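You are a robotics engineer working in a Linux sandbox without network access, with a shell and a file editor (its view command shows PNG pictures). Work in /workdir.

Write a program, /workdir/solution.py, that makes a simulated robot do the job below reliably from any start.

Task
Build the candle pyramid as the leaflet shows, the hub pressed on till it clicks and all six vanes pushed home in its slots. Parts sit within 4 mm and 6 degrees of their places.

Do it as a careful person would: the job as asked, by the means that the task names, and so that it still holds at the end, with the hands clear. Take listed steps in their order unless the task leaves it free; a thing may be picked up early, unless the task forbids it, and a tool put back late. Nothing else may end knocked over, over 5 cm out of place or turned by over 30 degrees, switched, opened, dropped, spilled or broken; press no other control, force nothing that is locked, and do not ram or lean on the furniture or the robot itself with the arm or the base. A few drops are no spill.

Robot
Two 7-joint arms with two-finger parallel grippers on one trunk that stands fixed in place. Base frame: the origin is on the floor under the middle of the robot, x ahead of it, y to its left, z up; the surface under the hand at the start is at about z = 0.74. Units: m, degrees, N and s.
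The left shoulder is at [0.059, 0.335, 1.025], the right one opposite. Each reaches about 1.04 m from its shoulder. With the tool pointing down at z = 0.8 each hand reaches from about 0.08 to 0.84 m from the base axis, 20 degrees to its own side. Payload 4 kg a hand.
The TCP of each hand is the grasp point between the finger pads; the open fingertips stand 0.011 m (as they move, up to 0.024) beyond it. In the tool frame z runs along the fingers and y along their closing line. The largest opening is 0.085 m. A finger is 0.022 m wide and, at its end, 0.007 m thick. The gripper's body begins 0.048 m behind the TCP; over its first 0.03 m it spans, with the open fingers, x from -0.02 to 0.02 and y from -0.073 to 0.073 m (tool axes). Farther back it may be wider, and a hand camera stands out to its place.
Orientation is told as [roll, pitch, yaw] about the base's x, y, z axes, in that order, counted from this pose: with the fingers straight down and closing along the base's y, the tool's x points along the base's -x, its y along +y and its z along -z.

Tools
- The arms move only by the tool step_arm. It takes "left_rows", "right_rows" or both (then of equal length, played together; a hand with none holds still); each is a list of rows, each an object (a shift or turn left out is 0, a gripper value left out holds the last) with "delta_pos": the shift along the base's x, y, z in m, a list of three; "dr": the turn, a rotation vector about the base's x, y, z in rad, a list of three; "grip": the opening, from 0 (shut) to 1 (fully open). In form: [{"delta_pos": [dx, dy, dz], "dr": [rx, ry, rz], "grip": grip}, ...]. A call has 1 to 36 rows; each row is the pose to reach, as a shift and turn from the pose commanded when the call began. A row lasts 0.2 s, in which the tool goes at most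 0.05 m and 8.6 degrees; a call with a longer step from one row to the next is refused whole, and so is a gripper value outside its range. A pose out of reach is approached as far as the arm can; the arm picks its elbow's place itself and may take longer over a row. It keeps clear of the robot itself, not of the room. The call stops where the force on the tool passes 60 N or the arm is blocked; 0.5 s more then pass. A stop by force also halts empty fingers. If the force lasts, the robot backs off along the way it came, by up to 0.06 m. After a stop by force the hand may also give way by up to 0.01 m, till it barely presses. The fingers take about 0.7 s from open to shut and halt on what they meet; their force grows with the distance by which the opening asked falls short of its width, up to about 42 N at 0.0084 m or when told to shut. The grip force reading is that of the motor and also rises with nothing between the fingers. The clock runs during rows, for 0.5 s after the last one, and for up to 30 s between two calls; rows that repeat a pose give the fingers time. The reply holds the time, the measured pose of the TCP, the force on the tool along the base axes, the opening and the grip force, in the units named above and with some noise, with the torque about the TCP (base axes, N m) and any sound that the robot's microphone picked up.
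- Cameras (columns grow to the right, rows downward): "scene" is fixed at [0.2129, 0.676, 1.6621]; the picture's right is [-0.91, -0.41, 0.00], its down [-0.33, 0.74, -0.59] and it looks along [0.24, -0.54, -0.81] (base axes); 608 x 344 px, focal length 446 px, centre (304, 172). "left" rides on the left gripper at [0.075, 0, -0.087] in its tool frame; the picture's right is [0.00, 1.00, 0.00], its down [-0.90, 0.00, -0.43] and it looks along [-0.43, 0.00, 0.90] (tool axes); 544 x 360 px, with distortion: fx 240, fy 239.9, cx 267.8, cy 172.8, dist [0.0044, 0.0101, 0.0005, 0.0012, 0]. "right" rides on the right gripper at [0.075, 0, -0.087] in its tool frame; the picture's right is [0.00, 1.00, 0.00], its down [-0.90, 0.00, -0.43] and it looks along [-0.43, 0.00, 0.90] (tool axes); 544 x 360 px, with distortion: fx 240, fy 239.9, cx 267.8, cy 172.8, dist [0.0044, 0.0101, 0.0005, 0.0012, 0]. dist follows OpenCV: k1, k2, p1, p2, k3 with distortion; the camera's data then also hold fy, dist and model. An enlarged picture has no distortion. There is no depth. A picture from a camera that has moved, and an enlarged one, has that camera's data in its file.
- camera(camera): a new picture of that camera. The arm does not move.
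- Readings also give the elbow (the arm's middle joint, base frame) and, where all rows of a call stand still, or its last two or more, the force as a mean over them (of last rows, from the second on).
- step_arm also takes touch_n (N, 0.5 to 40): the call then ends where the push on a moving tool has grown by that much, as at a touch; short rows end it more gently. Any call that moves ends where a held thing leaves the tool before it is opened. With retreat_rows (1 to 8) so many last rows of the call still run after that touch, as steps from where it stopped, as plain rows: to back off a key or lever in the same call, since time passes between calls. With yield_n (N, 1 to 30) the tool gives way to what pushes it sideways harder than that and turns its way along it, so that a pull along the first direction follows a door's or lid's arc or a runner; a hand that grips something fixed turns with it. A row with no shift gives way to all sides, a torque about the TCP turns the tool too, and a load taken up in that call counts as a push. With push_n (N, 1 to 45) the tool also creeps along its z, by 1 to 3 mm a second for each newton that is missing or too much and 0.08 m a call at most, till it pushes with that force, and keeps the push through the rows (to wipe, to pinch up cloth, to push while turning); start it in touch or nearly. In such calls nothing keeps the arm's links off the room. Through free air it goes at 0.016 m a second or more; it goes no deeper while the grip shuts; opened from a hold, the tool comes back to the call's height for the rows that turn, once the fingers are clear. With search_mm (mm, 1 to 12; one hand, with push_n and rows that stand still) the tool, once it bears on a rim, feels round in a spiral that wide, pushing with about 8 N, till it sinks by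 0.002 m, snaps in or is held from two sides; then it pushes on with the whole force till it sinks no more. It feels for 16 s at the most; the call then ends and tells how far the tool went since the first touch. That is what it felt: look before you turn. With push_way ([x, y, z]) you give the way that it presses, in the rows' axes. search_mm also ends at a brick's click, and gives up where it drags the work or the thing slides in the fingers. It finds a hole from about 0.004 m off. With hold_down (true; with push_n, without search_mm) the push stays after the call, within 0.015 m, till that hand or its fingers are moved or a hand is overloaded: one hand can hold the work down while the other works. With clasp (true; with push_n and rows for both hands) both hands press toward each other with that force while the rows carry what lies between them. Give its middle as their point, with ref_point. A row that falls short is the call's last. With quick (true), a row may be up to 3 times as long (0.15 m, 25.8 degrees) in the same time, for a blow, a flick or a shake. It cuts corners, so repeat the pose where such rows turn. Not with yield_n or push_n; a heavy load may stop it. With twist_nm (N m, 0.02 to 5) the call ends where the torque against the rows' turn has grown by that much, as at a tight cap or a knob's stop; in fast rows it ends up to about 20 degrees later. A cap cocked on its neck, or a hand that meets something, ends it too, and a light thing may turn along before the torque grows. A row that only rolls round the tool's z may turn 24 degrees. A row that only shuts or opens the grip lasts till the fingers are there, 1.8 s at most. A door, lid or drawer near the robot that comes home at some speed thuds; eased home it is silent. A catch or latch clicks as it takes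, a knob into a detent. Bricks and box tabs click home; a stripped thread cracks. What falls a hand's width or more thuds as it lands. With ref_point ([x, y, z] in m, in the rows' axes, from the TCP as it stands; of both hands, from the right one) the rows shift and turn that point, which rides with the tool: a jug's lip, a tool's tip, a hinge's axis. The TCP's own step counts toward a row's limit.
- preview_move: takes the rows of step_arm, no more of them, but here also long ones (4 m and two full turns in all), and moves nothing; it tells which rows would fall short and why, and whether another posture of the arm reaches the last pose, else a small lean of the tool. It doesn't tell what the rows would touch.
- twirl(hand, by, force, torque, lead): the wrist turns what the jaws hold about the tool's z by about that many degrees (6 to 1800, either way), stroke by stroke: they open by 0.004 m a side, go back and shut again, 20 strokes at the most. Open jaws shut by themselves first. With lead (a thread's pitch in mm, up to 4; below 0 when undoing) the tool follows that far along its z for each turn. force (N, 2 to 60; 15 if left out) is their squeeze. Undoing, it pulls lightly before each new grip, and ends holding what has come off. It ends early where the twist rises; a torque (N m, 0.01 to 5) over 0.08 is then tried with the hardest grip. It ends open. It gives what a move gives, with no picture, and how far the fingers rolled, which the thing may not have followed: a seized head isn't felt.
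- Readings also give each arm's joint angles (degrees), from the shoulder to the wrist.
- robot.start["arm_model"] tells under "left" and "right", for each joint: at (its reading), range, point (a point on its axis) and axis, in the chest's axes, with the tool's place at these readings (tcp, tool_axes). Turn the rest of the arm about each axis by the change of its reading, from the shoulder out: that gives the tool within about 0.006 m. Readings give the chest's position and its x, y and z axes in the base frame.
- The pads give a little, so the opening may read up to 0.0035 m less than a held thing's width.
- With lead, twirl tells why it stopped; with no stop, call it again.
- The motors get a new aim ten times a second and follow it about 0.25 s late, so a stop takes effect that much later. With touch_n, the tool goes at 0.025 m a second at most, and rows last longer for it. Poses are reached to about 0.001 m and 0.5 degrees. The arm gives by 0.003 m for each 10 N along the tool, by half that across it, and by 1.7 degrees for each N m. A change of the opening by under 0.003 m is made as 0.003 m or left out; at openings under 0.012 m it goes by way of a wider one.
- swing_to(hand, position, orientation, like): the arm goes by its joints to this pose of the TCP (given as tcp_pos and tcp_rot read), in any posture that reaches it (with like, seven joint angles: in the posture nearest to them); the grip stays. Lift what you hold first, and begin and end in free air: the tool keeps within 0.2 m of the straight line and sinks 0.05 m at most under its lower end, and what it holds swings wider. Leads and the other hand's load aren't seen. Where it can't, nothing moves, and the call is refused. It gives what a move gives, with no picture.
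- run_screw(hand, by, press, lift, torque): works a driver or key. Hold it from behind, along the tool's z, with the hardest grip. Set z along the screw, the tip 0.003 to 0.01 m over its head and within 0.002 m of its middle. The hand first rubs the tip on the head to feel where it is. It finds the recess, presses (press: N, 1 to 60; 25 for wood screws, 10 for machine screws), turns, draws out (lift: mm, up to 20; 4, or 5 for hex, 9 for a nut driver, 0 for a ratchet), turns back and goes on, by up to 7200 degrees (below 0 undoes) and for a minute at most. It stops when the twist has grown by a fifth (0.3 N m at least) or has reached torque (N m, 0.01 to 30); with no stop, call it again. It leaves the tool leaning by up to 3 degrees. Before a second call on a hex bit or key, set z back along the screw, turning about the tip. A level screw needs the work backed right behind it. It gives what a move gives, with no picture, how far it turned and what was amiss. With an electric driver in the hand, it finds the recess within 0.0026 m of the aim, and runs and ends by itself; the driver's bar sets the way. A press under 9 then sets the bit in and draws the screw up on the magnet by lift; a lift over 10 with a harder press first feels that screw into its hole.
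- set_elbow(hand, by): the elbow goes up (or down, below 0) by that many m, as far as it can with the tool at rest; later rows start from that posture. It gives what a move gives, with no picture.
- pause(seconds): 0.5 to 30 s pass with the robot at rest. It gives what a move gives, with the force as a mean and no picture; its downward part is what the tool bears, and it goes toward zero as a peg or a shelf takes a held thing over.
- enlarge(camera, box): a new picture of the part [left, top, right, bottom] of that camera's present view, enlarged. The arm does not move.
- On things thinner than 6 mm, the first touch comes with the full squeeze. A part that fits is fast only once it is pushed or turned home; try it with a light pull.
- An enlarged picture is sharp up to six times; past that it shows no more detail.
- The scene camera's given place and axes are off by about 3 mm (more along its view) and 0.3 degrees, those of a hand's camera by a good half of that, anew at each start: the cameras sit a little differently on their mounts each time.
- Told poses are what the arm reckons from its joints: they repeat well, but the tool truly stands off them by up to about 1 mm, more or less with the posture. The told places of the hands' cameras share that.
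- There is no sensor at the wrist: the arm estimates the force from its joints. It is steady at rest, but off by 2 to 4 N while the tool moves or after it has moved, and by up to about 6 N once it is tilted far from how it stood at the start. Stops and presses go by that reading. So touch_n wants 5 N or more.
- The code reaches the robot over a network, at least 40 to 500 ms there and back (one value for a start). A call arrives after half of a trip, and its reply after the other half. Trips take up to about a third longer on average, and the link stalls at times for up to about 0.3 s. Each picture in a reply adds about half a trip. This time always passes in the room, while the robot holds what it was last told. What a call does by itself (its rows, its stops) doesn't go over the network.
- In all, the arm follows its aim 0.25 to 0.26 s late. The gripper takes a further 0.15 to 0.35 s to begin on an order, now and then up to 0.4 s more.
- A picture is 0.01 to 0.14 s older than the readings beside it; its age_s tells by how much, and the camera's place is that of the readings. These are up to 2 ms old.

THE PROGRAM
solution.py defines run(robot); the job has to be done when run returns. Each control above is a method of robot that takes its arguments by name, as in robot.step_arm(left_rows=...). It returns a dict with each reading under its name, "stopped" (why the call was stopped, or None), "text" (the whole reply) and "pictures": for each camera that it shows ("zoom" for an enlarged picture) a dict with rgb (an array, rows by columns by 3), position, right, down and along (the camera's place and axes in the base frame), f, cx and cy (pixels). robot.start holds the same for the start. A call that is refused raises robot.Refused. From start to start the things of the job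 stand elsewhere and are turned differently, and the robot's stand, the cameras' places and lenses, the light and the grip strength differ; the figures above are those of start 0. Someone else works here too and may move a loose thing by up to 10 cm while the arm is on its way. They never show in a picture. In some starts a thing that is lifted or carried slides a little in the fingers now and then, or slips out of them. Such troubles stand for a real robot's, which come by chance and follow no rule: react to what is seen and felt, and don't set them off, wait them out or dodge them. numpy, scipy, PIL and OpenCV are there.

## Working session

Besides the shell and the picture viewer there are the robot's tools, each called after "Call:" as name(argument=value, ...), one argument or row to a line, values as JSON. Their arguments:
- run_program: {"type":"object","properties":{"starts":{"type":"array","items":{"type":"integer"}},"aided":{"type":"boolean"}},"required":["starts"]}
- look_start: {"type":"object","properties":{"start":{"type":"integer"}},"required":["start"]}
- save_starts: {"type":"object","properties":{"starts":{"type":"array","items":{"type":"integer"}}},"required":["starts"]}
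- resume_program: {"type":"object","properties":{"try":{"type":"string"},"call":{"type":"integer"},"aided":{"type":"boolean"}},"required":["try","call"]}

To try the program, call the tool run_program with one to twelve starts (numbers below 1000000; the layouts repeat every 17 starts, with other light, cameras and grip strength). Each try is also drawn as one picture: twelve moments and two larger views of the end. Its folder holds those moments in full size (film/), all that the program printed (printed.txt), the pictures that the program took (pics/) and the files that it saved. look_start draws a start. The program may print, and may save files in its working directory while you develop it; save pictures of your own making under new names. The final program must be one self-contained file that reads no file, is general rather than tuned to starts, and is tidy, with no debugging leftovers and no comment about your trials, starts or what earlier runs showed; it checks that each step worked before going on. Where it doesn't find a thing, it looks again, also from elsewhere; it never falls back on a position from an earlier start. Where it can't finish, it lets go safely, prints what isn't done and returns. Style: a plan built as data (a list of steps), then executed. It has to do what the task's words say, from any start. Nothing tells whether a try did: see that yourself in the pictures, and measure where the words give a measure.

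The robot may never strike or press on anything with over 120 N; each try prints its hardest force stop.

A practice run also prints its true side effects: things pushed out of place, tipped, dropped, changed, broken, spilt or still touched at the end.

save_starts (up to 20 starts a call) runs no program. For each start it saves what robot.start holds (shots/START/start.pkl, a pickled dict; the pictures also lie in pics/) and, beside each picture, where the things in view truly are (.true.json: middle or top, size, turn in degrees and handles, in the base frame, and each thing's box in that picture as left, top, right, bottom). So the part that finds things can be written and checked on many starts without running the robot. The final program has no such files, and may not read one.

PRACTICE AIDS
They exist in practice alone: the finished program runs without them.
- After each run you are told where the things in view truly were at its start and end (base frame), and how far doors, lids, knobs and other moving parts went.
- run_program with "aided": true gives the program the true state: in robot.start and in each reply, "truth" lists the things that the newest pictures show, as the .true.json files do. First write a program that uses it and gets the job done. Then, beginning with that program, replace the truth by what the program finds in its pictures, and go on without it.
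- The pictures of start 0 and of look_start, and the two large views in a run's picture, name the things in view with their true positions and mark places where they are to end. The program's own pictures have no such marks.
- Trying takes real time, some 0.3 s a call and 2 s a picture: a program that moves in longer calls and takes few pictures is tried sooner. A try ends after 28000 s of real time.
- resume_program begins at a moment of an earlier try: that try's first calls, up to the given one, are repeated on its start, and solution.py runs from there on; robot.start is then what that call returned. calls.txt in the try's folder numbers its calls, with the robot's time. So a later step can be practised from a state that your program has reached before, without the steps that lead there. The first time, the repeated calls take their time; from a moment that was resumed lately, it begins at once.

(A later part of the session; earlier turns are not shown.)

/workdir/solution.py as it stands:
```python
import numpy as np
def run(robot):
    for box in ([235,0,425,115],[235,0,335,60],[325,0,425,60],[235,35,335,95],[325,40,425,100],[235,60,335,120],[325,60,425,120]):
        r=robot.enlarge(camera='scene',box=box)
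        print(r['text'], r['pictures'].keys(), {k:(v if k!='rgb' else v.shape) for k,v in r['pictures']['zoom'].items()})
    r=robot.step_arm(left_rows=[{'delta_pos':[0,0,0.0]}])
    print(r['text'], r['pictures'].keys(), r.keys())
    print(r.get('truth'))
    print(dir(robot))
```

```bash
cd /workdir; ls -R runs | head -60; head -c 5000 runs/002_start6/printed.txt; cat runs/002_start6/calls.txt
```

```text
runs:
002_start6

runs/002_start6:
calls.txt
film
film.png
pics
printed.txt
solution.py

runs/002_start6/film:
00_0s.png
01_0s.png
02_0s.png
03_0s.png
04_0s.png
05_0s.png
06_4s.png
07_4s.png
08_4s.png
09_4s.png
10_4s.png
11_4s.png

runs/002_start6/pics:
000_left.json
000_left.png
000_right.json
000_right.png
000_scene.json
000_scene.png
001_zoom.json
001_zoom.png
002_zoom.json
002_zoom.png
003_zoom.json
003_zoom.png
004_zoom.json
004_zoom.png
005_zoom.json
005_zoom.png
006_zoom.json
006_zoom.png
007_zoom.json
007_zoom.png
2.99 times; it has an f, cx and cy of its own dict_keys(['zoom']) {'position': array([ 0.1968, -0.0752,  1.9125]), 'right': array([ 0.1718, -0.9851,  0.    ]), 'down': array([-0.9498, -0.1656, -0.2655]), 'along': array([ 0.2616,  0.0456, -0.9641]), 'f': 1413.6, 'cx': 226.2, 'cy': 514.5, 'age_s': 0.091, 'rgb': (344, 608, 3)}
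5.73 times; it has an f, cx and cy of its own dict_keys(['zoom']) {'position': array([ 0.1968, -0.0752,  1.9125]), 'right': array([ 0.1718, -0.9851,  0.    ]), 'down': array([-0.9498, -0.1656, -0.2655]), 'along': array([ 0.2616,  0.0456, -0.9641]), 'f': 2709.4, 'cx': 412.9, 'cy': 986.1, 'age_s': 0.105, 'rgb': (344, 608, 3)}
5.73 times; it has an f, cx and cy of its own dict_keys(['zoom']) {'position': array([ 0.1968, -0.0752,  1.9125]), 'right': array([ 0.1718, -0.9851,  0.    ]), 'down': array([-0.9498, -0.1656, -0.2655]), 'along': array([ 0.2616,  0.0456, -0.9641]), 'f': 2709.4, 'cx': -103.1, 'cy': 986.1, 'age_s': 0.071, 'rgb': (344, 608, 3)}
5.73 times; it has an f, cx and cy of its own dict_keys(['zoom']) {'position': array([ 0.1968, -0.0752,  1.9125]), 'right': array([ 0.1718, -0.9851,  0.    ]), 'down': array([-0.9498, -0.1656, -0.2655]), 'along': array([ 0.2616,  0.0456, -0.9641]), 'f': 2709.4, 'cx': 412.9, 'cy': 785.5, 'age_s': 0.065, 'rgb': (344, 608, 3)}
5.73 times; it has an f, cx and cy of its own dict_keys(['zoom']) {'position': array([ 0.1968, -0.0752,  1.9125]), 'right': array([ 0.1718, -0.9851,  0.    ]), 'down': array([-0.9498, -0.1656, -0.2655]), 'along': array([ 0.2616,  0.0456, -0.9641]), 'f': 2709.4, 'cx': -103.1, 'cy': 756.8, 'age_s': 0.078, 'rgb': (344, 608, 3)}
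5.73 times; it has an f, cx and cy of its own dict_keys(['zoom']) {'position': array([ 0.1968, -0.0752,  1.9125]), 'right': array([ 0.1718, -0.9851,  0.    ]), 'down': array([-0.9498, -0.1656, -0.2655]), 'along': array([ 0.2616,  0.0456, -0.9641]), 'f': 2709.4, 'cx': 412.9, 'cy': 642.1, 'age_s': 0.092, 'rgb': (344, 608, 3)}
5.73 times; it has an f, cx and cy of its own dict_keys(['zoom']) {'position': array([ 0.1968, -0.0752,  1.9125]), 'right': array([ 0.1718, -0.9851,  0.    ]), 'down': array([-0.9498, -0.1656, -0.2655]), 'along': array([ 0.2616,  0.0456, -0.9641]), 'f': 2709.4, 'cx': -103.1, 'cy': 642.1, 'age_s': 0.095, 'rgb': (344, 608, 3)}
time: 4.2
left_tcp_pos: [0.4498, 0.0923, 1.047]
left_tcp_rot: [0.0, 0.0, 0.0]
left_ft_force: [-0.1, -0.1, -0.2]
left_mean force: [-0.07, -0.09, -0.24]
left_torque: [0.02, -0.01, 0.03]
left_gripper_width: 0.0852
left_grasp_force: 0.1
left_joint angles: [15.9, 22.5, -23.2, 80.0, 8.8, 79.2, 140.9]
left_elbow: [0.214, 0.2921, 1.414]
right_tcp_pos: [0.4676, -0.2772, 1.0166]
right_tcp_rot: [0.0, 0.0, 0.0]
right_ft_force: [-0.1, 0.7, -0.7]
right_mean force: [-0.01, 0.75, -0.67]
right_torque: [-0.14, 0.01, 0.02]
right_gripper_width: 0.0852
right_grasp_force: 0.1
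right_joint angles: [-38.5, 33.9, -74.9, 92.0, 33.2, 80.0, 140.0]
right_elbow: [0.2331, -0.481, 1.3768]
left joints allow a turn about the tool's z of: [80.0, -360.0]
chest position: [0.0, -0.0, 1.025]
chest axes: [[1.0, 0.0, 0.0], [0.0, 1.0, 0.0], [0.0, 0.0, 1.0]] dict_keys([]) dict_keys(['stopped', 'text', 'time', 'left_tcp_pos', 'left_tcp_rot', 'left_ft_force', 'left_mean force', 'left_torque', 'left_gripper_width', 'left_grasp_force', 'left_joint angles', 'left_elbow', 'right_tcp_pos', 'right_tcp_rot', 'right_ft_force', 'right_mean force', 'right_torque', 'right_gripper_width', 'right_grasp_force', 'right_joint angles', 'right_elbow', "left joints allow a turn about the tool's z of", 'chest position', 'chest axes', 'truth', 'pictures'])
[{'name': 'pyramid base', 'centre': [0.529, -0.121, 0.758], 'size': [0.22, 0.22, 0.036], 'yaw': -99.0, 'tilt': 0, 'foot_top_z': [0.74, 0.776]}, {'name': 'pyramid turntable', 'centre': [0.619, 0.348, 0.844], 'size': [0.1, 0.1, 0.208], 'yaw': 111.0, 'tilt': 0, 'foot_top_z': [0.74, 0.948]}, {'name': 'skep figure', 'centre': [0.282, 0.125, 0.753], 'size': [0.03, 0.03, 0.044], 'yaw': 63.0, 'tilt': 100, 'foot_top_z': [0.731, 0.776]}, {'name': 'apple tree figure', 'centre': [0.299, 0.035, 0.773], 'size': [0.032, 0.032, 0.065], 'yaw': -37.0, 'tilt': 0, 'foot_top_z': [0.74, 0.805]}, {'name': 'turned post', 'centre': [0.428, 0.317, 0.844], 'size': [0.017, 0.017, 0.176], 'yaw': -85.0, 'tilt': 0, 'foot_top_z': [0.756, 0.932]}, {'name': 'beeswax candle', 'centre': [0.343, 0.31, 0.79], 'size': [0.014, 0.014, 0.07], 'yaw': -85.0, 'tilt': 0, 'foot_top_z': [0.755, 0.825]}, {'name': 'turned post', 'centre': [0.433, 0.253, 0.844], 'size': [0.017, 0.017, 0.176], 'yaw': -85.0, 'tilt': 0, 'foot_top_z': [0.756, 0.932]}, {'name': 'beeswax candle', 'centre':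 [0.348, 0.246, 0.79], 'size': [0.014, 0.014, 0.07], 'yaw': -85.0, 'tilt': 0, 'foot_top_z': [0.755, 0.825]}, {'name': 'turned post', 'centre': [0.438, 0.189, 0.844], 'size': [0.017, 0.017, 0.176], 'yaw': -85.0, 'tilt': 0, 'foot_top_z': [0.756, 0.932]}, {'name': 'beeswax candle', 'centre': [0.354, 0.182, 0.79], 'size': [0.014, 0.014, 0.07], 'yaw': -85.01 0.2 s enlarge
2 0.7 s enlarge
3 1.1 s enlarge
4 1.6 s enlarge
5 2.1 s enlarge
6 2.6 s enlarge
7 3.0 s enlarge
8 4.2 s step_arm
```

```bash
cd /workdir; cat > mont.py <<'EOF'
import sys
from PIL import Image
def mont(files,out,cols=2,scale=1):
    ims=[Image.open(f).convert('RGB') for f in files]
    w=max(i.width for i in ims);h=max(i.height for i in ims)
    rows=(len(ims)+cols-1)//cols
    W=Image.new('RGB',(w*cols,h*rows))
    for i,m in enumerate(ims): W.paste(m,((i%cols)*w,(i//cols)*h))
    if scale!=1: W=W.resize((int(W.width*scale),int(W.height*scale)),Image.LANCZOS)
    W.save(out)
if __name__=='__main__':
    mont(sys.argv[4:],sys.argv[1],int(sys.argv[2]),float(sys.argv[3]))
EOF
python3 mont.py pics/m.png 2 1.3 runs/002_start6/pics/00[2367]_zoom.png
```

```text
(no output)
```

View /workdir/pics/m.png

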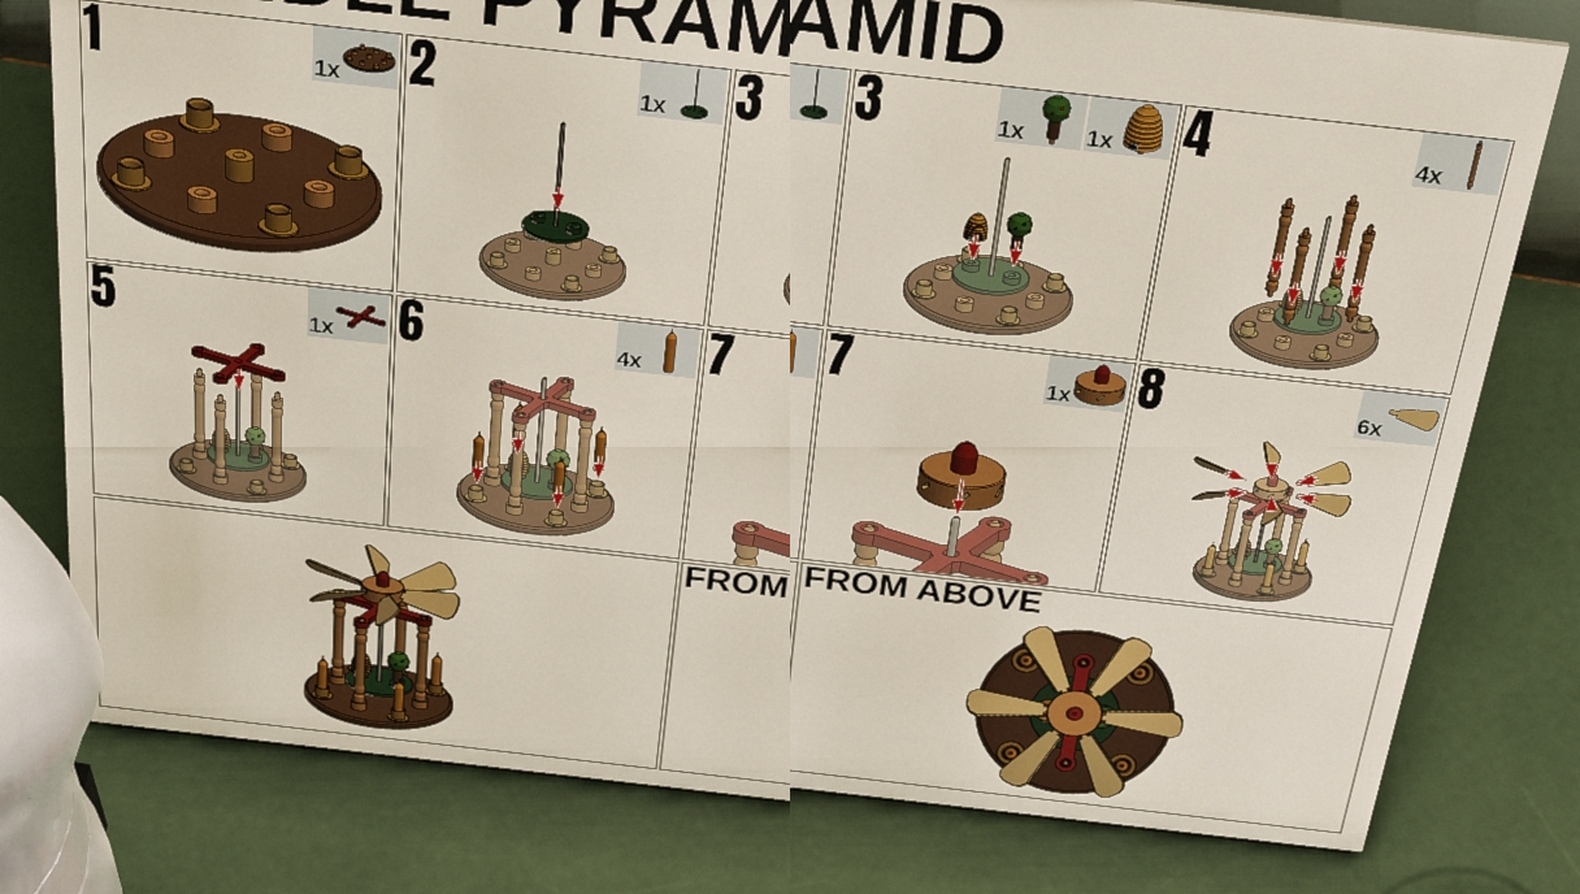

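```bash
cd /workdir; mkdir -p dev; cat > dev/base.py <<'EOF'
import numpy as np, cv2, pickle
from scipy.spatial.transform import Rotation as Rot
R0=np.diag([-1.,1,-1])
CAM_P=np.array([0.075,0,-0.087])
a=np.radians(25.5)
CAM_R=np.array([[0,1,0],[-np.cos(a),0,-np.sin(a)],[-np.sin(a),0,np.cos(a)]]).T
def rot(rpy): return Rot.from_euler('xyz',rpy,degrees=True).as_matrix()@R0
def rpy(R): return Rot.from_matrix(R@R0).as_euler('xyz',degrees=True)
class B:
    def __init__(s,robot):
        s.r=robot; s.last=robot.start
    def pose(s,h): return np.array(s.last[h+'_tcp_pos']),rot(s.last[h+'_tcp_rot'])
    def move(s,h,p,R=None,grip=None,step=0.04,turn=7,**kw):
        p0,Ra=s.pose(h)
        if R is None: R=Ra
        d=np.array(p)-p0; rv=Rot.from_matrix(R@Ra.T).as_rotvec()
        n=int(max(1,np.ceil(np.linalg.norm(d)/step),np.ceil(np.degrees(np.linalg.norm(rv))/turn)))
        rows=[{'delta_pos':(d*(i+1)/n).tolist(),'dr':(rv*(i+1)/n).tolist()} for i in range(n)]
        if grip is not None:
            for r in rows: r['grip']=grip
        s.last=s.r.step_arm(**{h+'_rows':rows},**kw)
        p1,R1=s.pose(h)
        print('move',h,np.round(p,4),np.round(rpy(R),1),'err',np.round((p1-p)*1000,1),round(np.degrees(Rot.from_matrix(R@R1.T).magnitude()),2),s.last['stopped'],s.last[h+'_ft_force'],s.last[h+'_joint angles'])
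        return s.last
    def view(s,h,t,dist,az,el):
        az,el=np.radians([az,el])
        al=np.array([np.cos(az)*np.cos(el),np.sin(az)*np.cos(el),-np.sin(el)])
        ri=np.array([-np.sin(az),np.cos(az),0]); dn=np.cross(al,ri)
        C=np.c_[ri,dn,al]; R=C@CAM_R.T
        return s.move(h,np.array(t)-al*dist-R@CAM_P,R)
    def zoom(s,h,t,size,cam=None):
        if cam is None: cam=s.r.camera(camera=h)['pictures'][h]
        v=np.array(t)-cam['position']; z=v@cam['along']
        u=cam['cx']+cam['f']*(v@cam['right'])/z; w=cam['cy']+cam['f']*(v@cam['down'])/z
        H,W=cam['rgb'].shape[:2]
        hh=size/2*cam['f']/z; hw=hh*W/H
        r=s.r.enlarge(camera=h,box=[int(max(0,u-hw)),int(max(0,w-hh)),int(min(W,u+hw)),int(min(H,w+hh))])
        return r['pictures']['zoom']
EOF
cat dev/base.py > solution.py; cat >> solution.py <<'EOF'
def run(robot):
    b=B(robot)
    def L(h,t,d,az,el,zs):
        b.view(h,t,d,az,el)
        c=robot.camera(camera=h)['pictures'][h]
        for tt,sz in zs: b.zoom(h,tt,sz,c)
    base=np.array([0.395,0.041,0.76])
    L('left',base,0.25,0,90,[(base,0.24),(base,0.06),(base+[0.065,0,0],0.06),(base+[0.06,0.06,0],0.06)])
    b.move('left',[0.45,0.25,1.06],rot([0,0,0]))
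    tt=np.array([0.536,0.46,0.77])
    L('left',tt,0.36,0,80,[(tt,0.12)])
    sk=np.array([0.509,0.291,0.777]); tr=np.array([0.647,0.342,0.773])
    L('left',sk,0.36,0,90,[(sk,0.12),(tr,0.1),([0.449,0.283,0.92],0.06)])
    b.move('left',[0.45,0.3,1.1],rot([0,0,0]))
    hub=np.array([0.55,-0.18,0.78]); cr=np.array([0.545,-0.286,0.77]); va=np.array([0.402,-0.181,0.771])
    L('right',[0.5,-0.24,0.77],0.25,0,90,[(hub,0.08),(cr,0.17),(cr,0.06),(va,0.1)])
    L('right',hub,0.22,0,40,[(hub,0.06),(cr,0.1)])
    L('right',[0.356,-0.18,0.78],0.2,0,45,[([0.356,-0.18,0.78],0.09)])
EOF
```

```text
(no output)
```

Call:
run_program(
  starts=[0],
)

```text
start 0: the program ran to its end; ended at 21 s after 29 calls; force stops 0; side effects: none; picture: runs/003_start0/film.png
truly, at the start (base frame, m): pyramid base middle [0.395, 0.041, 0.758], turned -4.0 degrees; pyramid turntable middle [0.536, 0.46, 0.844], turned 172.0 degrees; skep figure middle [0.509, 0.291, 0.777], turned -65.0 degrees; apple tree figure middle [0.647, 0.342, 0.773], turned -171.0 degrees; turned post middle [0.446, 0.411, 0.844], turned -89.0 degrees; beeswax candle middle [0.361, 0.409, 0.79], turned -89.0 degrees; turned post middle [0.448, 0.347, 0.844], turned -89.0 degrees; beeswax candle middle [0.363, 0.345, 0.79], turned -89.0 degrees; turned post middle [0.449, 0.283, 0.844], turned -89.0 degrees; beeswax candle middle [0.364, 0.281, 0.79], turned -89.0 degrees; turned post middle [0.45, 0.219, 0.844], turned -89.0 degrees; beeswax candle middle [0.365, 0.217, 0.79], turned -89.0 degrees; pyramid cross middle [0.545, -0.286, 0.77], turned -91.0 degrees; pyramid vane middle [0.449, -0.182, 0.771], turned -91.0 degrees; pyramid vane middle [0.446, -0.307, 0.771], turned -91.0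 degrees; pyramid vane middle [0.402, -0.181, 0.771], turned -91.0 degrees
truly, at the end (base frame, m): pyramid base middle [0.395, 0.041, 0.758], turned -4.0 degrees; pyramid turntable middle [0.536, 0.46, 0.844], turned 172.0 degrees; skep figure middle [0.509, 0.291, 0.777], turned -65.0 degrees; apple tree figure middle [0.647, 0.342, 0.773], turned -171.0 degrees; turned post middle [0.446, 0.411, 0.844], turned -89.0 degrees; beeswax candle middle [0.361, 0.409, 0.79], turned -89.0 degrees; turned post middle [0.448, 0.347, 0.844], turned -89.0 degrees; beeswax candle middle [0.363, 0.345, 0.79], turned -89.0 degrees; turned post middle [0.449, 0.283, 0.844], turned -89.0 degrees; beeswax candle middle [0.364, 0.281, 0.79], turned -89.0 degrees; turned post middle [0.45, 0.219, 0.844], turned -89.0 degrees; beeswax candle middle [0.365, 0.217, 0.79], turned -89.0 degrees; pyramid cross middle [0.545, -0.286, 0.77], turned -91.0 degrees; pyramid vane middle [0.449, -0.182, 0.771], turned -91.0 degrees; pyramid vane middle [0.446, -0.307, 0.771], turned -91.0 degrees; pyramid vane middle [0.402, -0.181, 0.771], turned -91.0 degrees
move left [0.4252 0.041  0.8992] [ 0.  25.5  0. ] err [ 0.1 -0.3  0.4] 0.14 None [-2.0, 0.9, 0.0] [12.7, 50.1, -35.8, 71.4, 10.0, 84.8, 135.1]
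move left [0.45 0.25 1.06] [0. 0. 0.] err [ 0.6 -0.4 -0.8] 0.22 None [-0.3, 2.5, 1.4] [-18.3, 16.6, -39.6, 88.6, 10.6, 78.8, 157.9]
move left [0.5225 0.46   1.0207] [ 0.  15.5  0. ] err [-1.   0.4 -0.4] 0.4 None [-2.2, -1.4, -0.4] [-33.4, 42.8, -44.1, 60.8, 26.7, 101.6, 175.7]
move left [0.5392 0.291  1.0262] [ 0.  25.5  0. ] err [ 1.  -0.3  1. ] 0.59 None [-0.6, 0.0, 1.9] [-10.0, 50.7, -41.6, 45.7, 22.7, 115.8, 159.3]
move left [0.45 0.3  1.1 ] [0. 0. 0.] err [-0.3  0.4 -0.4] 0.1 None [0.9, -0.6, 1.2] [-33.8, 16.8, -51.7, 83.5, 13.1, 86.0, 162.4]
move right [ 0.5302 -0.24    0.9092] [ 0.  25.5  0. ] err [-0.1  0.3  0. ] 0.18 None [-0.6, -1.5, 1.2] [-7.5, 54.2, -37.7, 61.3, 19.8, 96.5, 154.6]
move right [ 0.4858 -0.18    0.8733] [  0.  -24.5   0. ] err [-0.1 -0.7 -0.2] 0.28 None [1.5, 0.7, 0.9] [17.4, 22.6, -11.8, 123.6, 53.0, 19.7, 104.1]
move right [ 0.3143 -0.18    0.8644] [  0.  -19.5   0. ] err [ 0.3 -0.7  0.4] 0.41 None [0.6, 0.7, 2.0] [32.9, 10.8, -13.4, 143.7, 56.2, 20.1, 81.9]
```

```bash
cd /workdir; ls runs/003_start0/pics/*.png | xargs -n1 basename | tr '\n' ' '; P=runs/003_start0/pics; python3 mont.py pics/m.png 3 1 $(ls $P/*.png | grep -v 000_ | head -12); python3 mont.py pics/m2.png 3 1 $(ls $P/*.png | grep -v 000_ | tail -n +13)
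```

```text
000_left.png 000_right.png 000_scene.png 002_left.png 003_zoom.png 004_zoom.png 005_zoom.png 006_zoom.png 010_left.png 011_zoom.png 013_left.png 014_zoom.png 015_zoom.png 016_zoom.png 020_right.png 021_zoom.png 022_zoom.png 023_zoom.png 024_zoom.png 027_right.png 028_zoom.png 029_zoom.png 031_right.png 032_zoom.png 
```

View /workdir/pics/m.png

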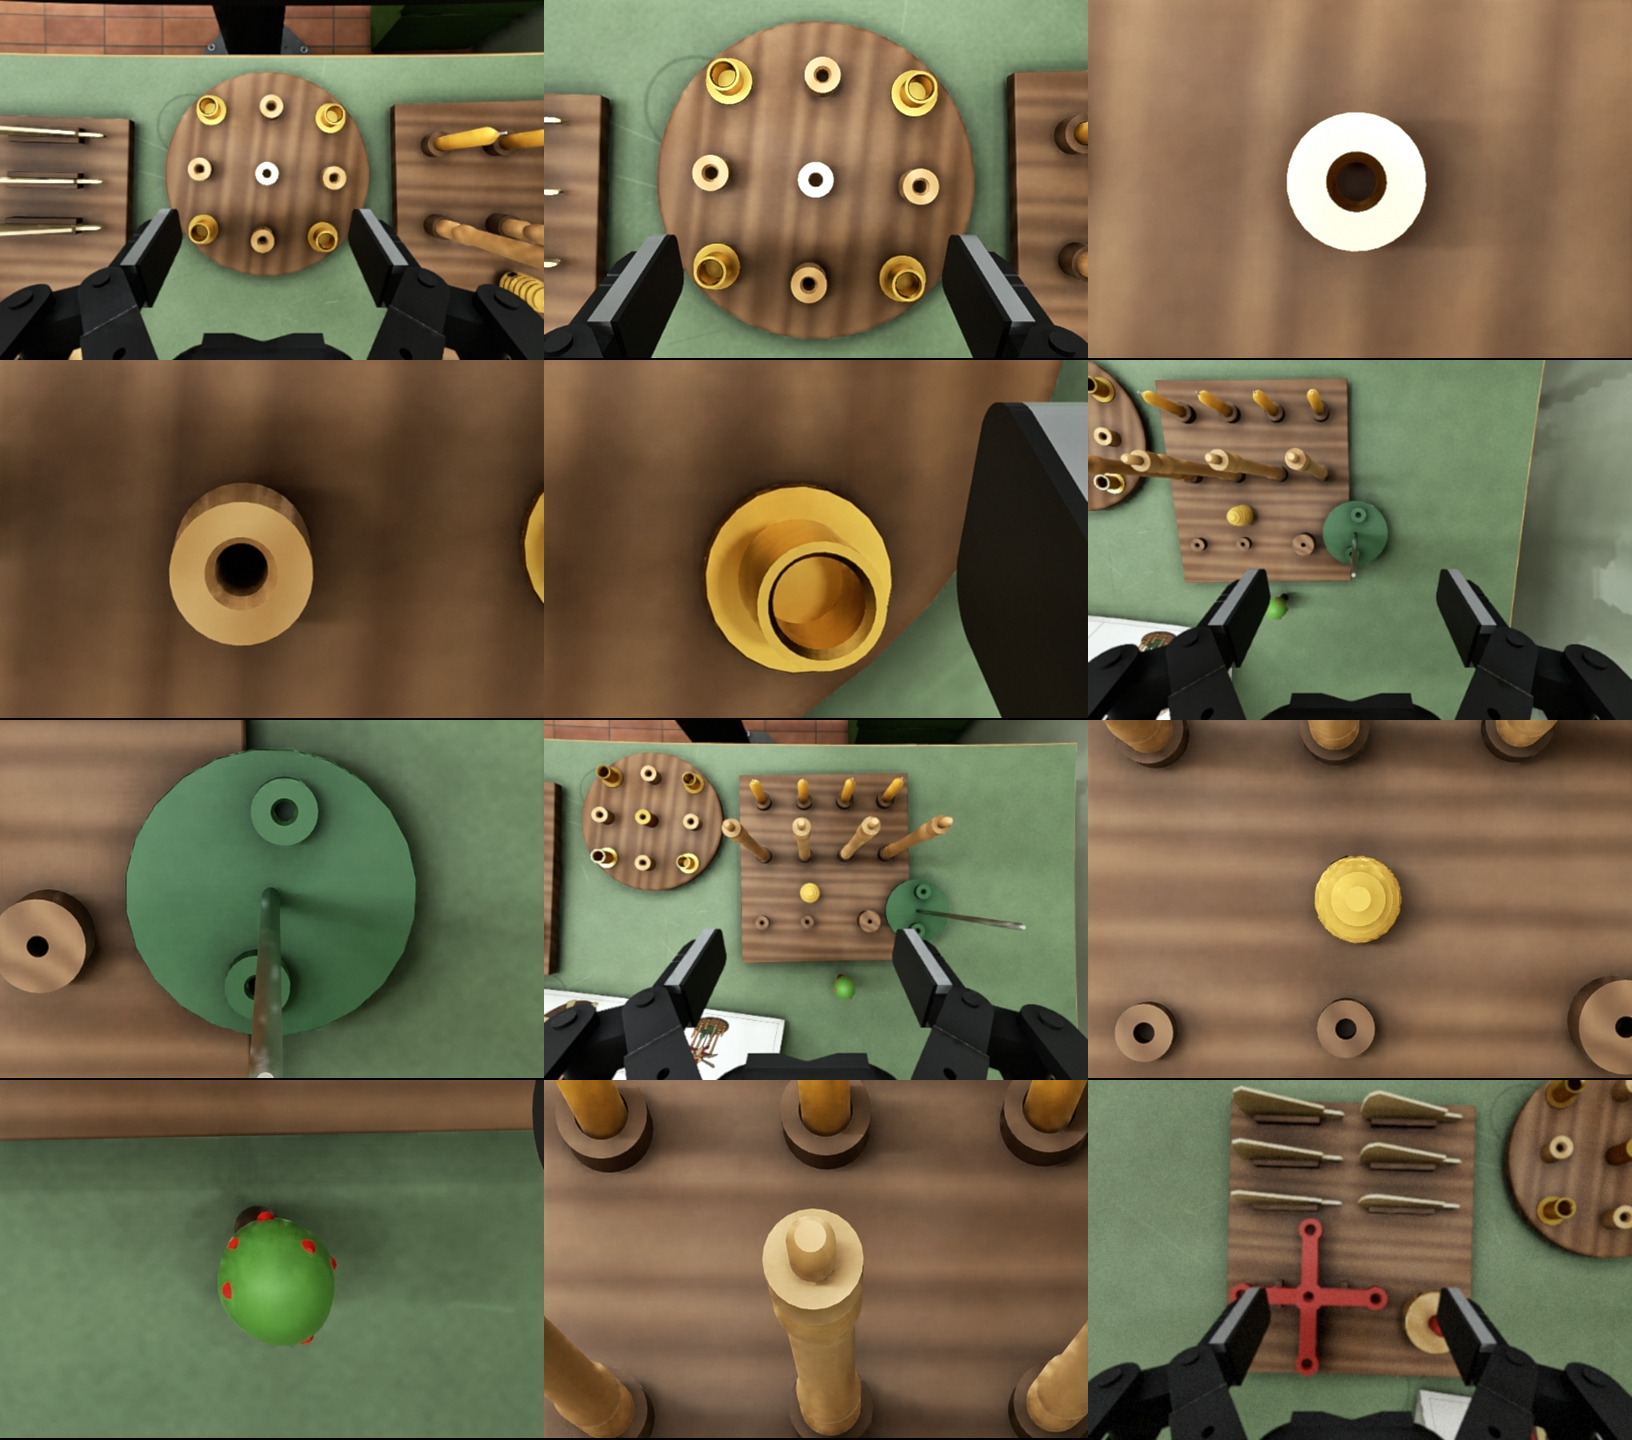

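View /workdir/pics/m2.png

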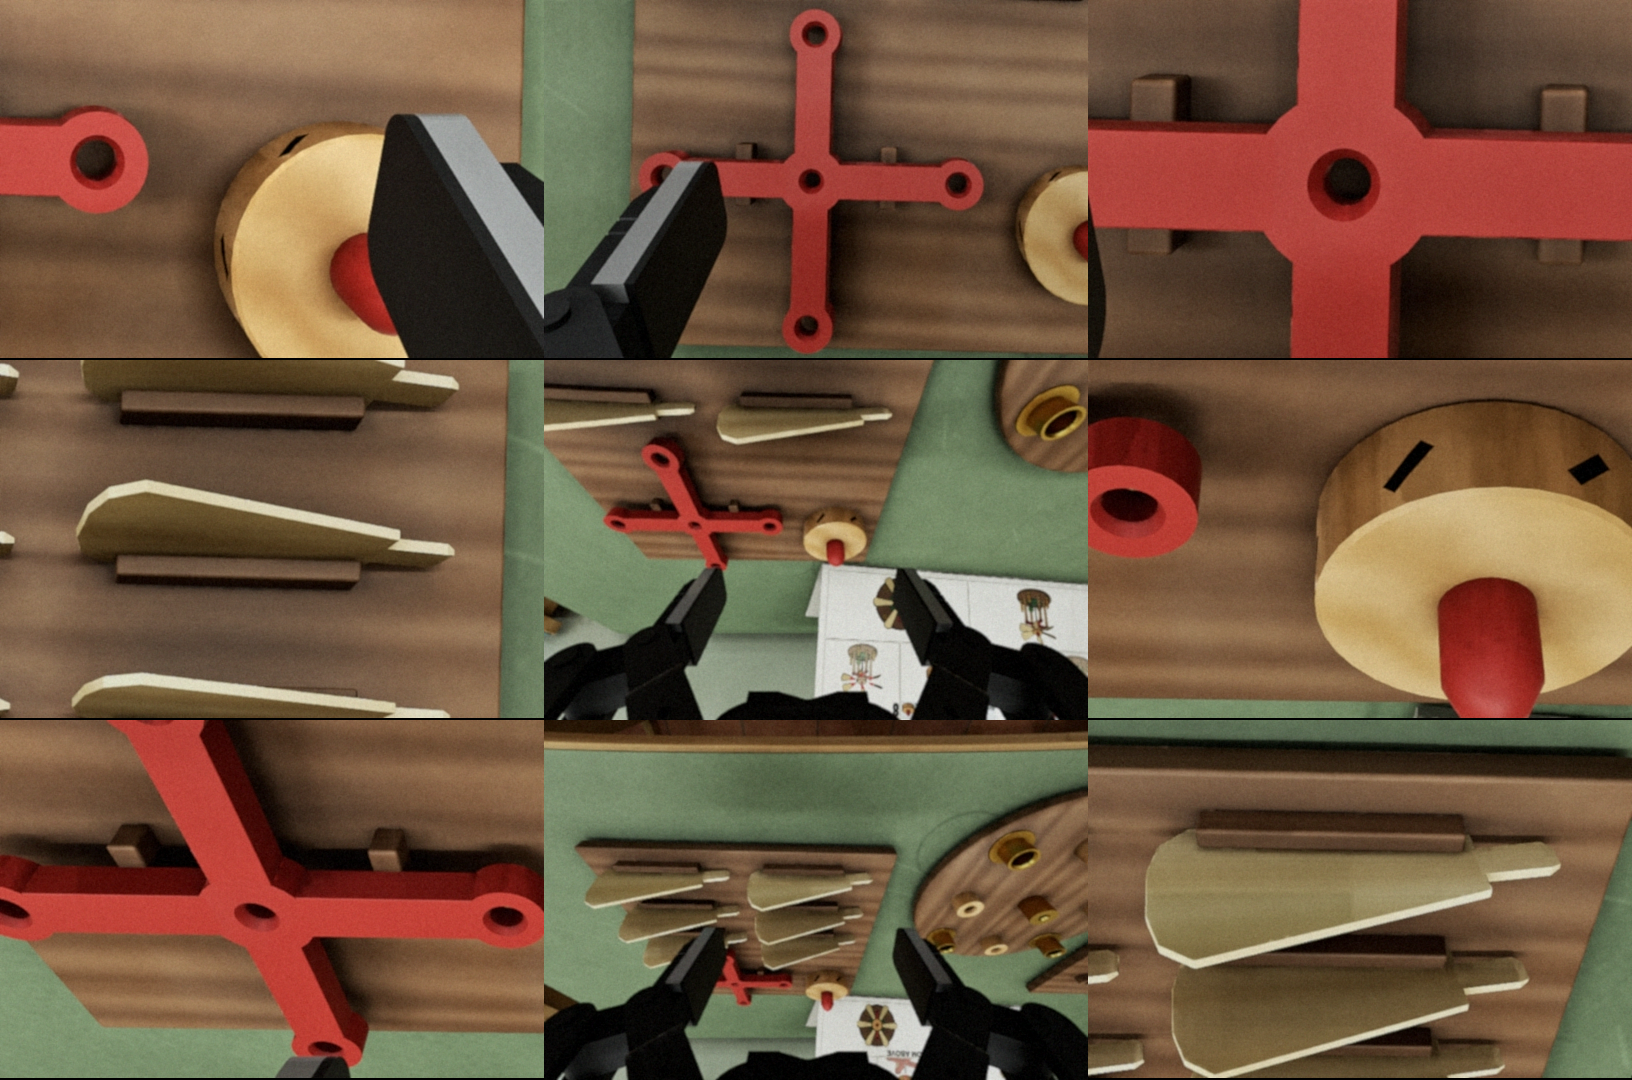

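```bash
cd /workdir; cat dev/base.py > solution.py; cat >> solution.py <<'EOF'
def run(robot):
    b=B(robot)
    def grip(h,g):
        b.last=robot.step_arm(**{h+'_rows':[{'grip':g}]}); print('grip',b.last[h+'_gripper_width'],b.last[h+'_grasp_force'])
    def show(h,p,yaw,zs,op=0.5,pitch=0,lift=1.13,extra=None):
        o='right' if h=='left' else 'left'
        R=rot([0,pitch,yaw])
        b.move(h,[p[0],p[1],lift],R,grip=op)
        b.move(h,p,R,step=0.03)
        grip(h,0)
        b.move(h,np.array(p)+[0,0,0.03],R,step=0.005)
        b.move(h,[p[0],p[1],lift],R)
        S=np.array([0.47,0.08 if h=='left' else -0.08,lift])
        b.move(h,S,rot([0,0,90 if h=='left' else -90]) if extra else rot([0,0,0]))
        c=robot.camera(camera=h)
        for dz,sz in zs:
            b.view(o,S+[0,0,dz],0.22,90 if o=='right' else -90,0)
            b.zoom(o,S+[0,0,dz],sz)
        b.move(h,[p[0],p[1],lift],R)
        b.move(h,np.array(p)+[0,0,0.035],R)
        b.move(h,np.array(p),R,step=0.005,touch_n=10)
        grip(h,op)
        b.move(h,[p[0],p[1],lift],R)
    b.move('right',[0.45,-0.2,1.07])
    show('left',[0.450,0.219,0.905],90,[(-0.06,0.2),(-0.125,0.07),(-0.07,0.07),(0.0,0.07)],extra=1)
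    show('left',[0.365,0.217,0.805],90,[(-0.02,0.08)],extra=1)
    show('left',[0.647,0.342,0.792],0,[(-0.025,0.08)],op=0.7,extra=1)
    show('left',[0.536,0.460,0.925],90,[(-0.08,0.24),(-0.16,0.08),(0,0.06)],extra=1)
    b.move('left',[0.45,0.2,1.1],rot([0,0,0]))
    b.move('right',[0.45,-0.2,1.1],rot([0,0,0]))
    show('right',[0.402,-0.190,0.783],-91,[(-0.01,0.09)],op=0.3,lift=1.1)
    show('right',[0.545,-0.286+0.04,0.775],-91,[(-0.005,0.12)],op=0.5,lift=1.1)
EOF
```

```text
(no output)
```

Call:
run_program(
  starts=[0],
)

```text
start 0: the program ran to its end; ended at 185 s after 108 calls; force stops 0; side effects: advent post0 is still touched; picture: runs/004_start0/film.png
truly, at the start (base frame, m): pyramid base middle [0.395, 0.041, 0.758], turned -4.0 degrees; pyramid turntable middle [0.536, 0.46, 0.844], turned 172.0 degrees; skep figure middle [0.509, 0.291, 0.777], turned -65.0 degrees; apple tree figure middle [0.647, 0.342, 0.773], turned -171.0 degrees; turned post middle [0.446, 0.411, 0.844], turned -89.0 degrees; beeswax candle middle [0.361, 0.409, 0.79], turned -89.0 degrees; turned post middle [0.448, 0.347, 0.844], turned -89.0 degrees; beeswax candle middle [0.363, 0.345, 0.79], turned -89.0 degrees; turned post middle [0.449, 0.283, 0.844], turned -89.0 degrees; beeswax candle middle [0.364, 0.281, 0.79], turned -89.0 degrees; turned post middle [0.45, 0.219, 0.844], turned -89.0 degrees; beeswax candle middle [0.365, 0.217, 0.79], turned -89.0 degrees; pyramid cross middle [0.545, -0.286, 0.77], turned -91.0 degrees; pyramid vane middle [0.449, -0.182, 0.771], turned -91.0 degrees; pyramid vane middle [0.446, -0.307, 0.771], turned -91.0 degrees; pyramid vane middle [0.402, -0.181, 0.771], turned -91.0 degrees
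truly, at the end (base frame, m): pyramid base middle [0.39, 0.002, 0.758], turned -2.0 degrees; pyramid turntable middle [0.536, 0.461, 0.844], turned 172.0 degrees; apple tree figure middle [0.646, 0.342, 0.773], turned -172.0 degrees; turned post middle [0.451, 0.321, 0.844], turned -103.0 degrees; beeswax candle middle [0.368, 0.339, 0.79], turned -84.0 degrees; turned post middle [0.451, 0.262, 0.844], turned -92.0 degrees; beeswax candle middle [0.365, 0.275, 0.79], turned -93.0 degrees; turned post middle [0.446, 0.197, 0.844], turned -89.0 degrees; turned post middle [0.444, 0.133, 0.844], turned -87.0 degrees; beeswax candle middle [0.36, 0.148, 0.79], turned -90.0 degrees; pyramid cross middle [0.544, -0.285, 0.77], turned -91.0 degrees; pyramid vane middle [0.394, -0.199, 0.769], turned -61.0 degrees; pyramid vane middle [0.409, -0.264, 0.763], turned -149.0 degrees; pyramid vane middle [0.418, -0.175, 0.763], turned -98.0 degrees; pyramid vane middle [0.376, -0.317, 0.762], turned -84.0 degrees; pyramid vane middle [0.371, -0.198, 0.765], turned -82.0 degrees
175.3]
move right [ 0.402 -0.19   1.1  ] [  0.   0. -91.] err [-0.4  0.2 -0.2] 0.3 None [-0.5, 2.2, 0.6] [-31.4, 22.5, -77.7, 86.7, 22.1, 88.3, 42.9]
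move right [ 0.402 -0.19   0.818] [  0.   0. -91.] err [ 1.4 -0.1  0.4] 0.32 None [0.1, -0.5, 1.2] [-14.3, 41.6, -53.6, 117.6, 48.1, 45.9, 20.4]
move right [ 0.402 -0.19   0.783] [  0.   0. -91.] err [ 1.2 -0.5 24.6] 0.3 stopped in row 4 (right hand): the force on the tool changed by as much as was asked; the commanded pose now lies on the row's line, as far along as the tool got [0.0, 0.0, 0.7] [-13.3, 42.5, -52.0, 118.2, 49.6, 44.4, 19.3]
grip 0.026 0.0
move right [ 0.402 -0.19   1.1  ] [  0.   0. -91.] err [-0.1 -0.1  0. ] 0.17 None [1.6, -0.4, 1.9] [-31.4, 22.0, -76.7, 86.7, 21.3, 88.0, 43.8]
move right [ 0.545 -0.246  1.1  ] [  0.   0. -91.] err [ 0.6  0.2 -0.5] 0.33 None [-1.2, 0.0, 1.5] [-20.6, 38.0, -66.5, 62.5, 34.5, 98.5, 54.2]
move right [ 0.545 -0.246  0.775] [  0.   0. -91.] err [-0.8 -0.3 10.6] 0.71 None [-5.6, -2.3, 24.3] [-20.3, 56.9, -53.5, 94.2, 52.3, 58.1, 37.9]
grip 0.0161 41.3
move right [ 0.545 -0.246  0.805] [  0.   0. -91.] err [ -2.   -2.2 -13.6] 0.3 None [0.1, 0.4, 0.2] [-21.0, 55.8, -53.8, 95.2, 52.1, 57.3, 37.8]
move right [ 0.545 -0.246  1.1  ] [  0.   0. -91.] err [-0.8  0.2  1.7] 0.2 None [-0.6, -0.1, -0.7] [-20.5, 37.6, -66.3, 62.8, 34.5, 98.5, 54.2]
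move right [ 0.47 -0.08  1.1 ] [0. 0. 0.] err [ 0.6 -0.2 -1.2] 0.25 None [0.1, 1.3, -0.1] [-3.3, 44.4, -84.6, 65.6, 45.9, 103.8, 114.4]
move left [0.47   0.0292 1.1252] [  0.  -64.5 -90. ] err [-2.5 14.  20.5] 4.07 stopped in row 1 (left hand): the arm was blocked (upper arm on something outside); the commanded pose is now the measured one [-0.9, 0.0, 1.7] [0.9, 97.4, -174.6, 103.0, 93.6, 111.5, 175.9]
move right [ 0.545 -0.246  1.1  ] [  0.   0. -91.] err [-0.3  0.8  0. ] 0.17 None [-1.1, 0.0, 0.0] [-20.6, 37.6, -66.1, 62.8, 34.2, 98.1, 54.2]
move right [ 0.545 -0.246  0.81 ] [  0.   0. -91.] err [0.8 0.2 0.1] 0.1 None [-1.0, 0.7, 0.2] [-20.8, 54.2, -54.5, 93.8, 50.0, 59.4, 39.2]
move right [ 0.545 -0.246  0.775] [  0.   0. -91.] err [-0.2 -0.2 13.9] 0.14 stopped in row 8 (right hand): the force on the tool changed by as much as was asked; the commanded pose now lies on the row's line, as far along as the tool got [0.9, 0.4, 1.9] [-20.0, 55.7, -52.6, 94.8, 51.5, 56.9, 38.1]
grip 0.0428 0.0
move right [ 0.545 -0.246  1.1  ] [  0.   0. -91.] err [ 0.7 -0.2 -1. ] 0.5 None [-0.9, 0.9, 1.2] [-20.4, 37.0, -64.9, 63.4, 33.8, 97.3, 54.7]
```

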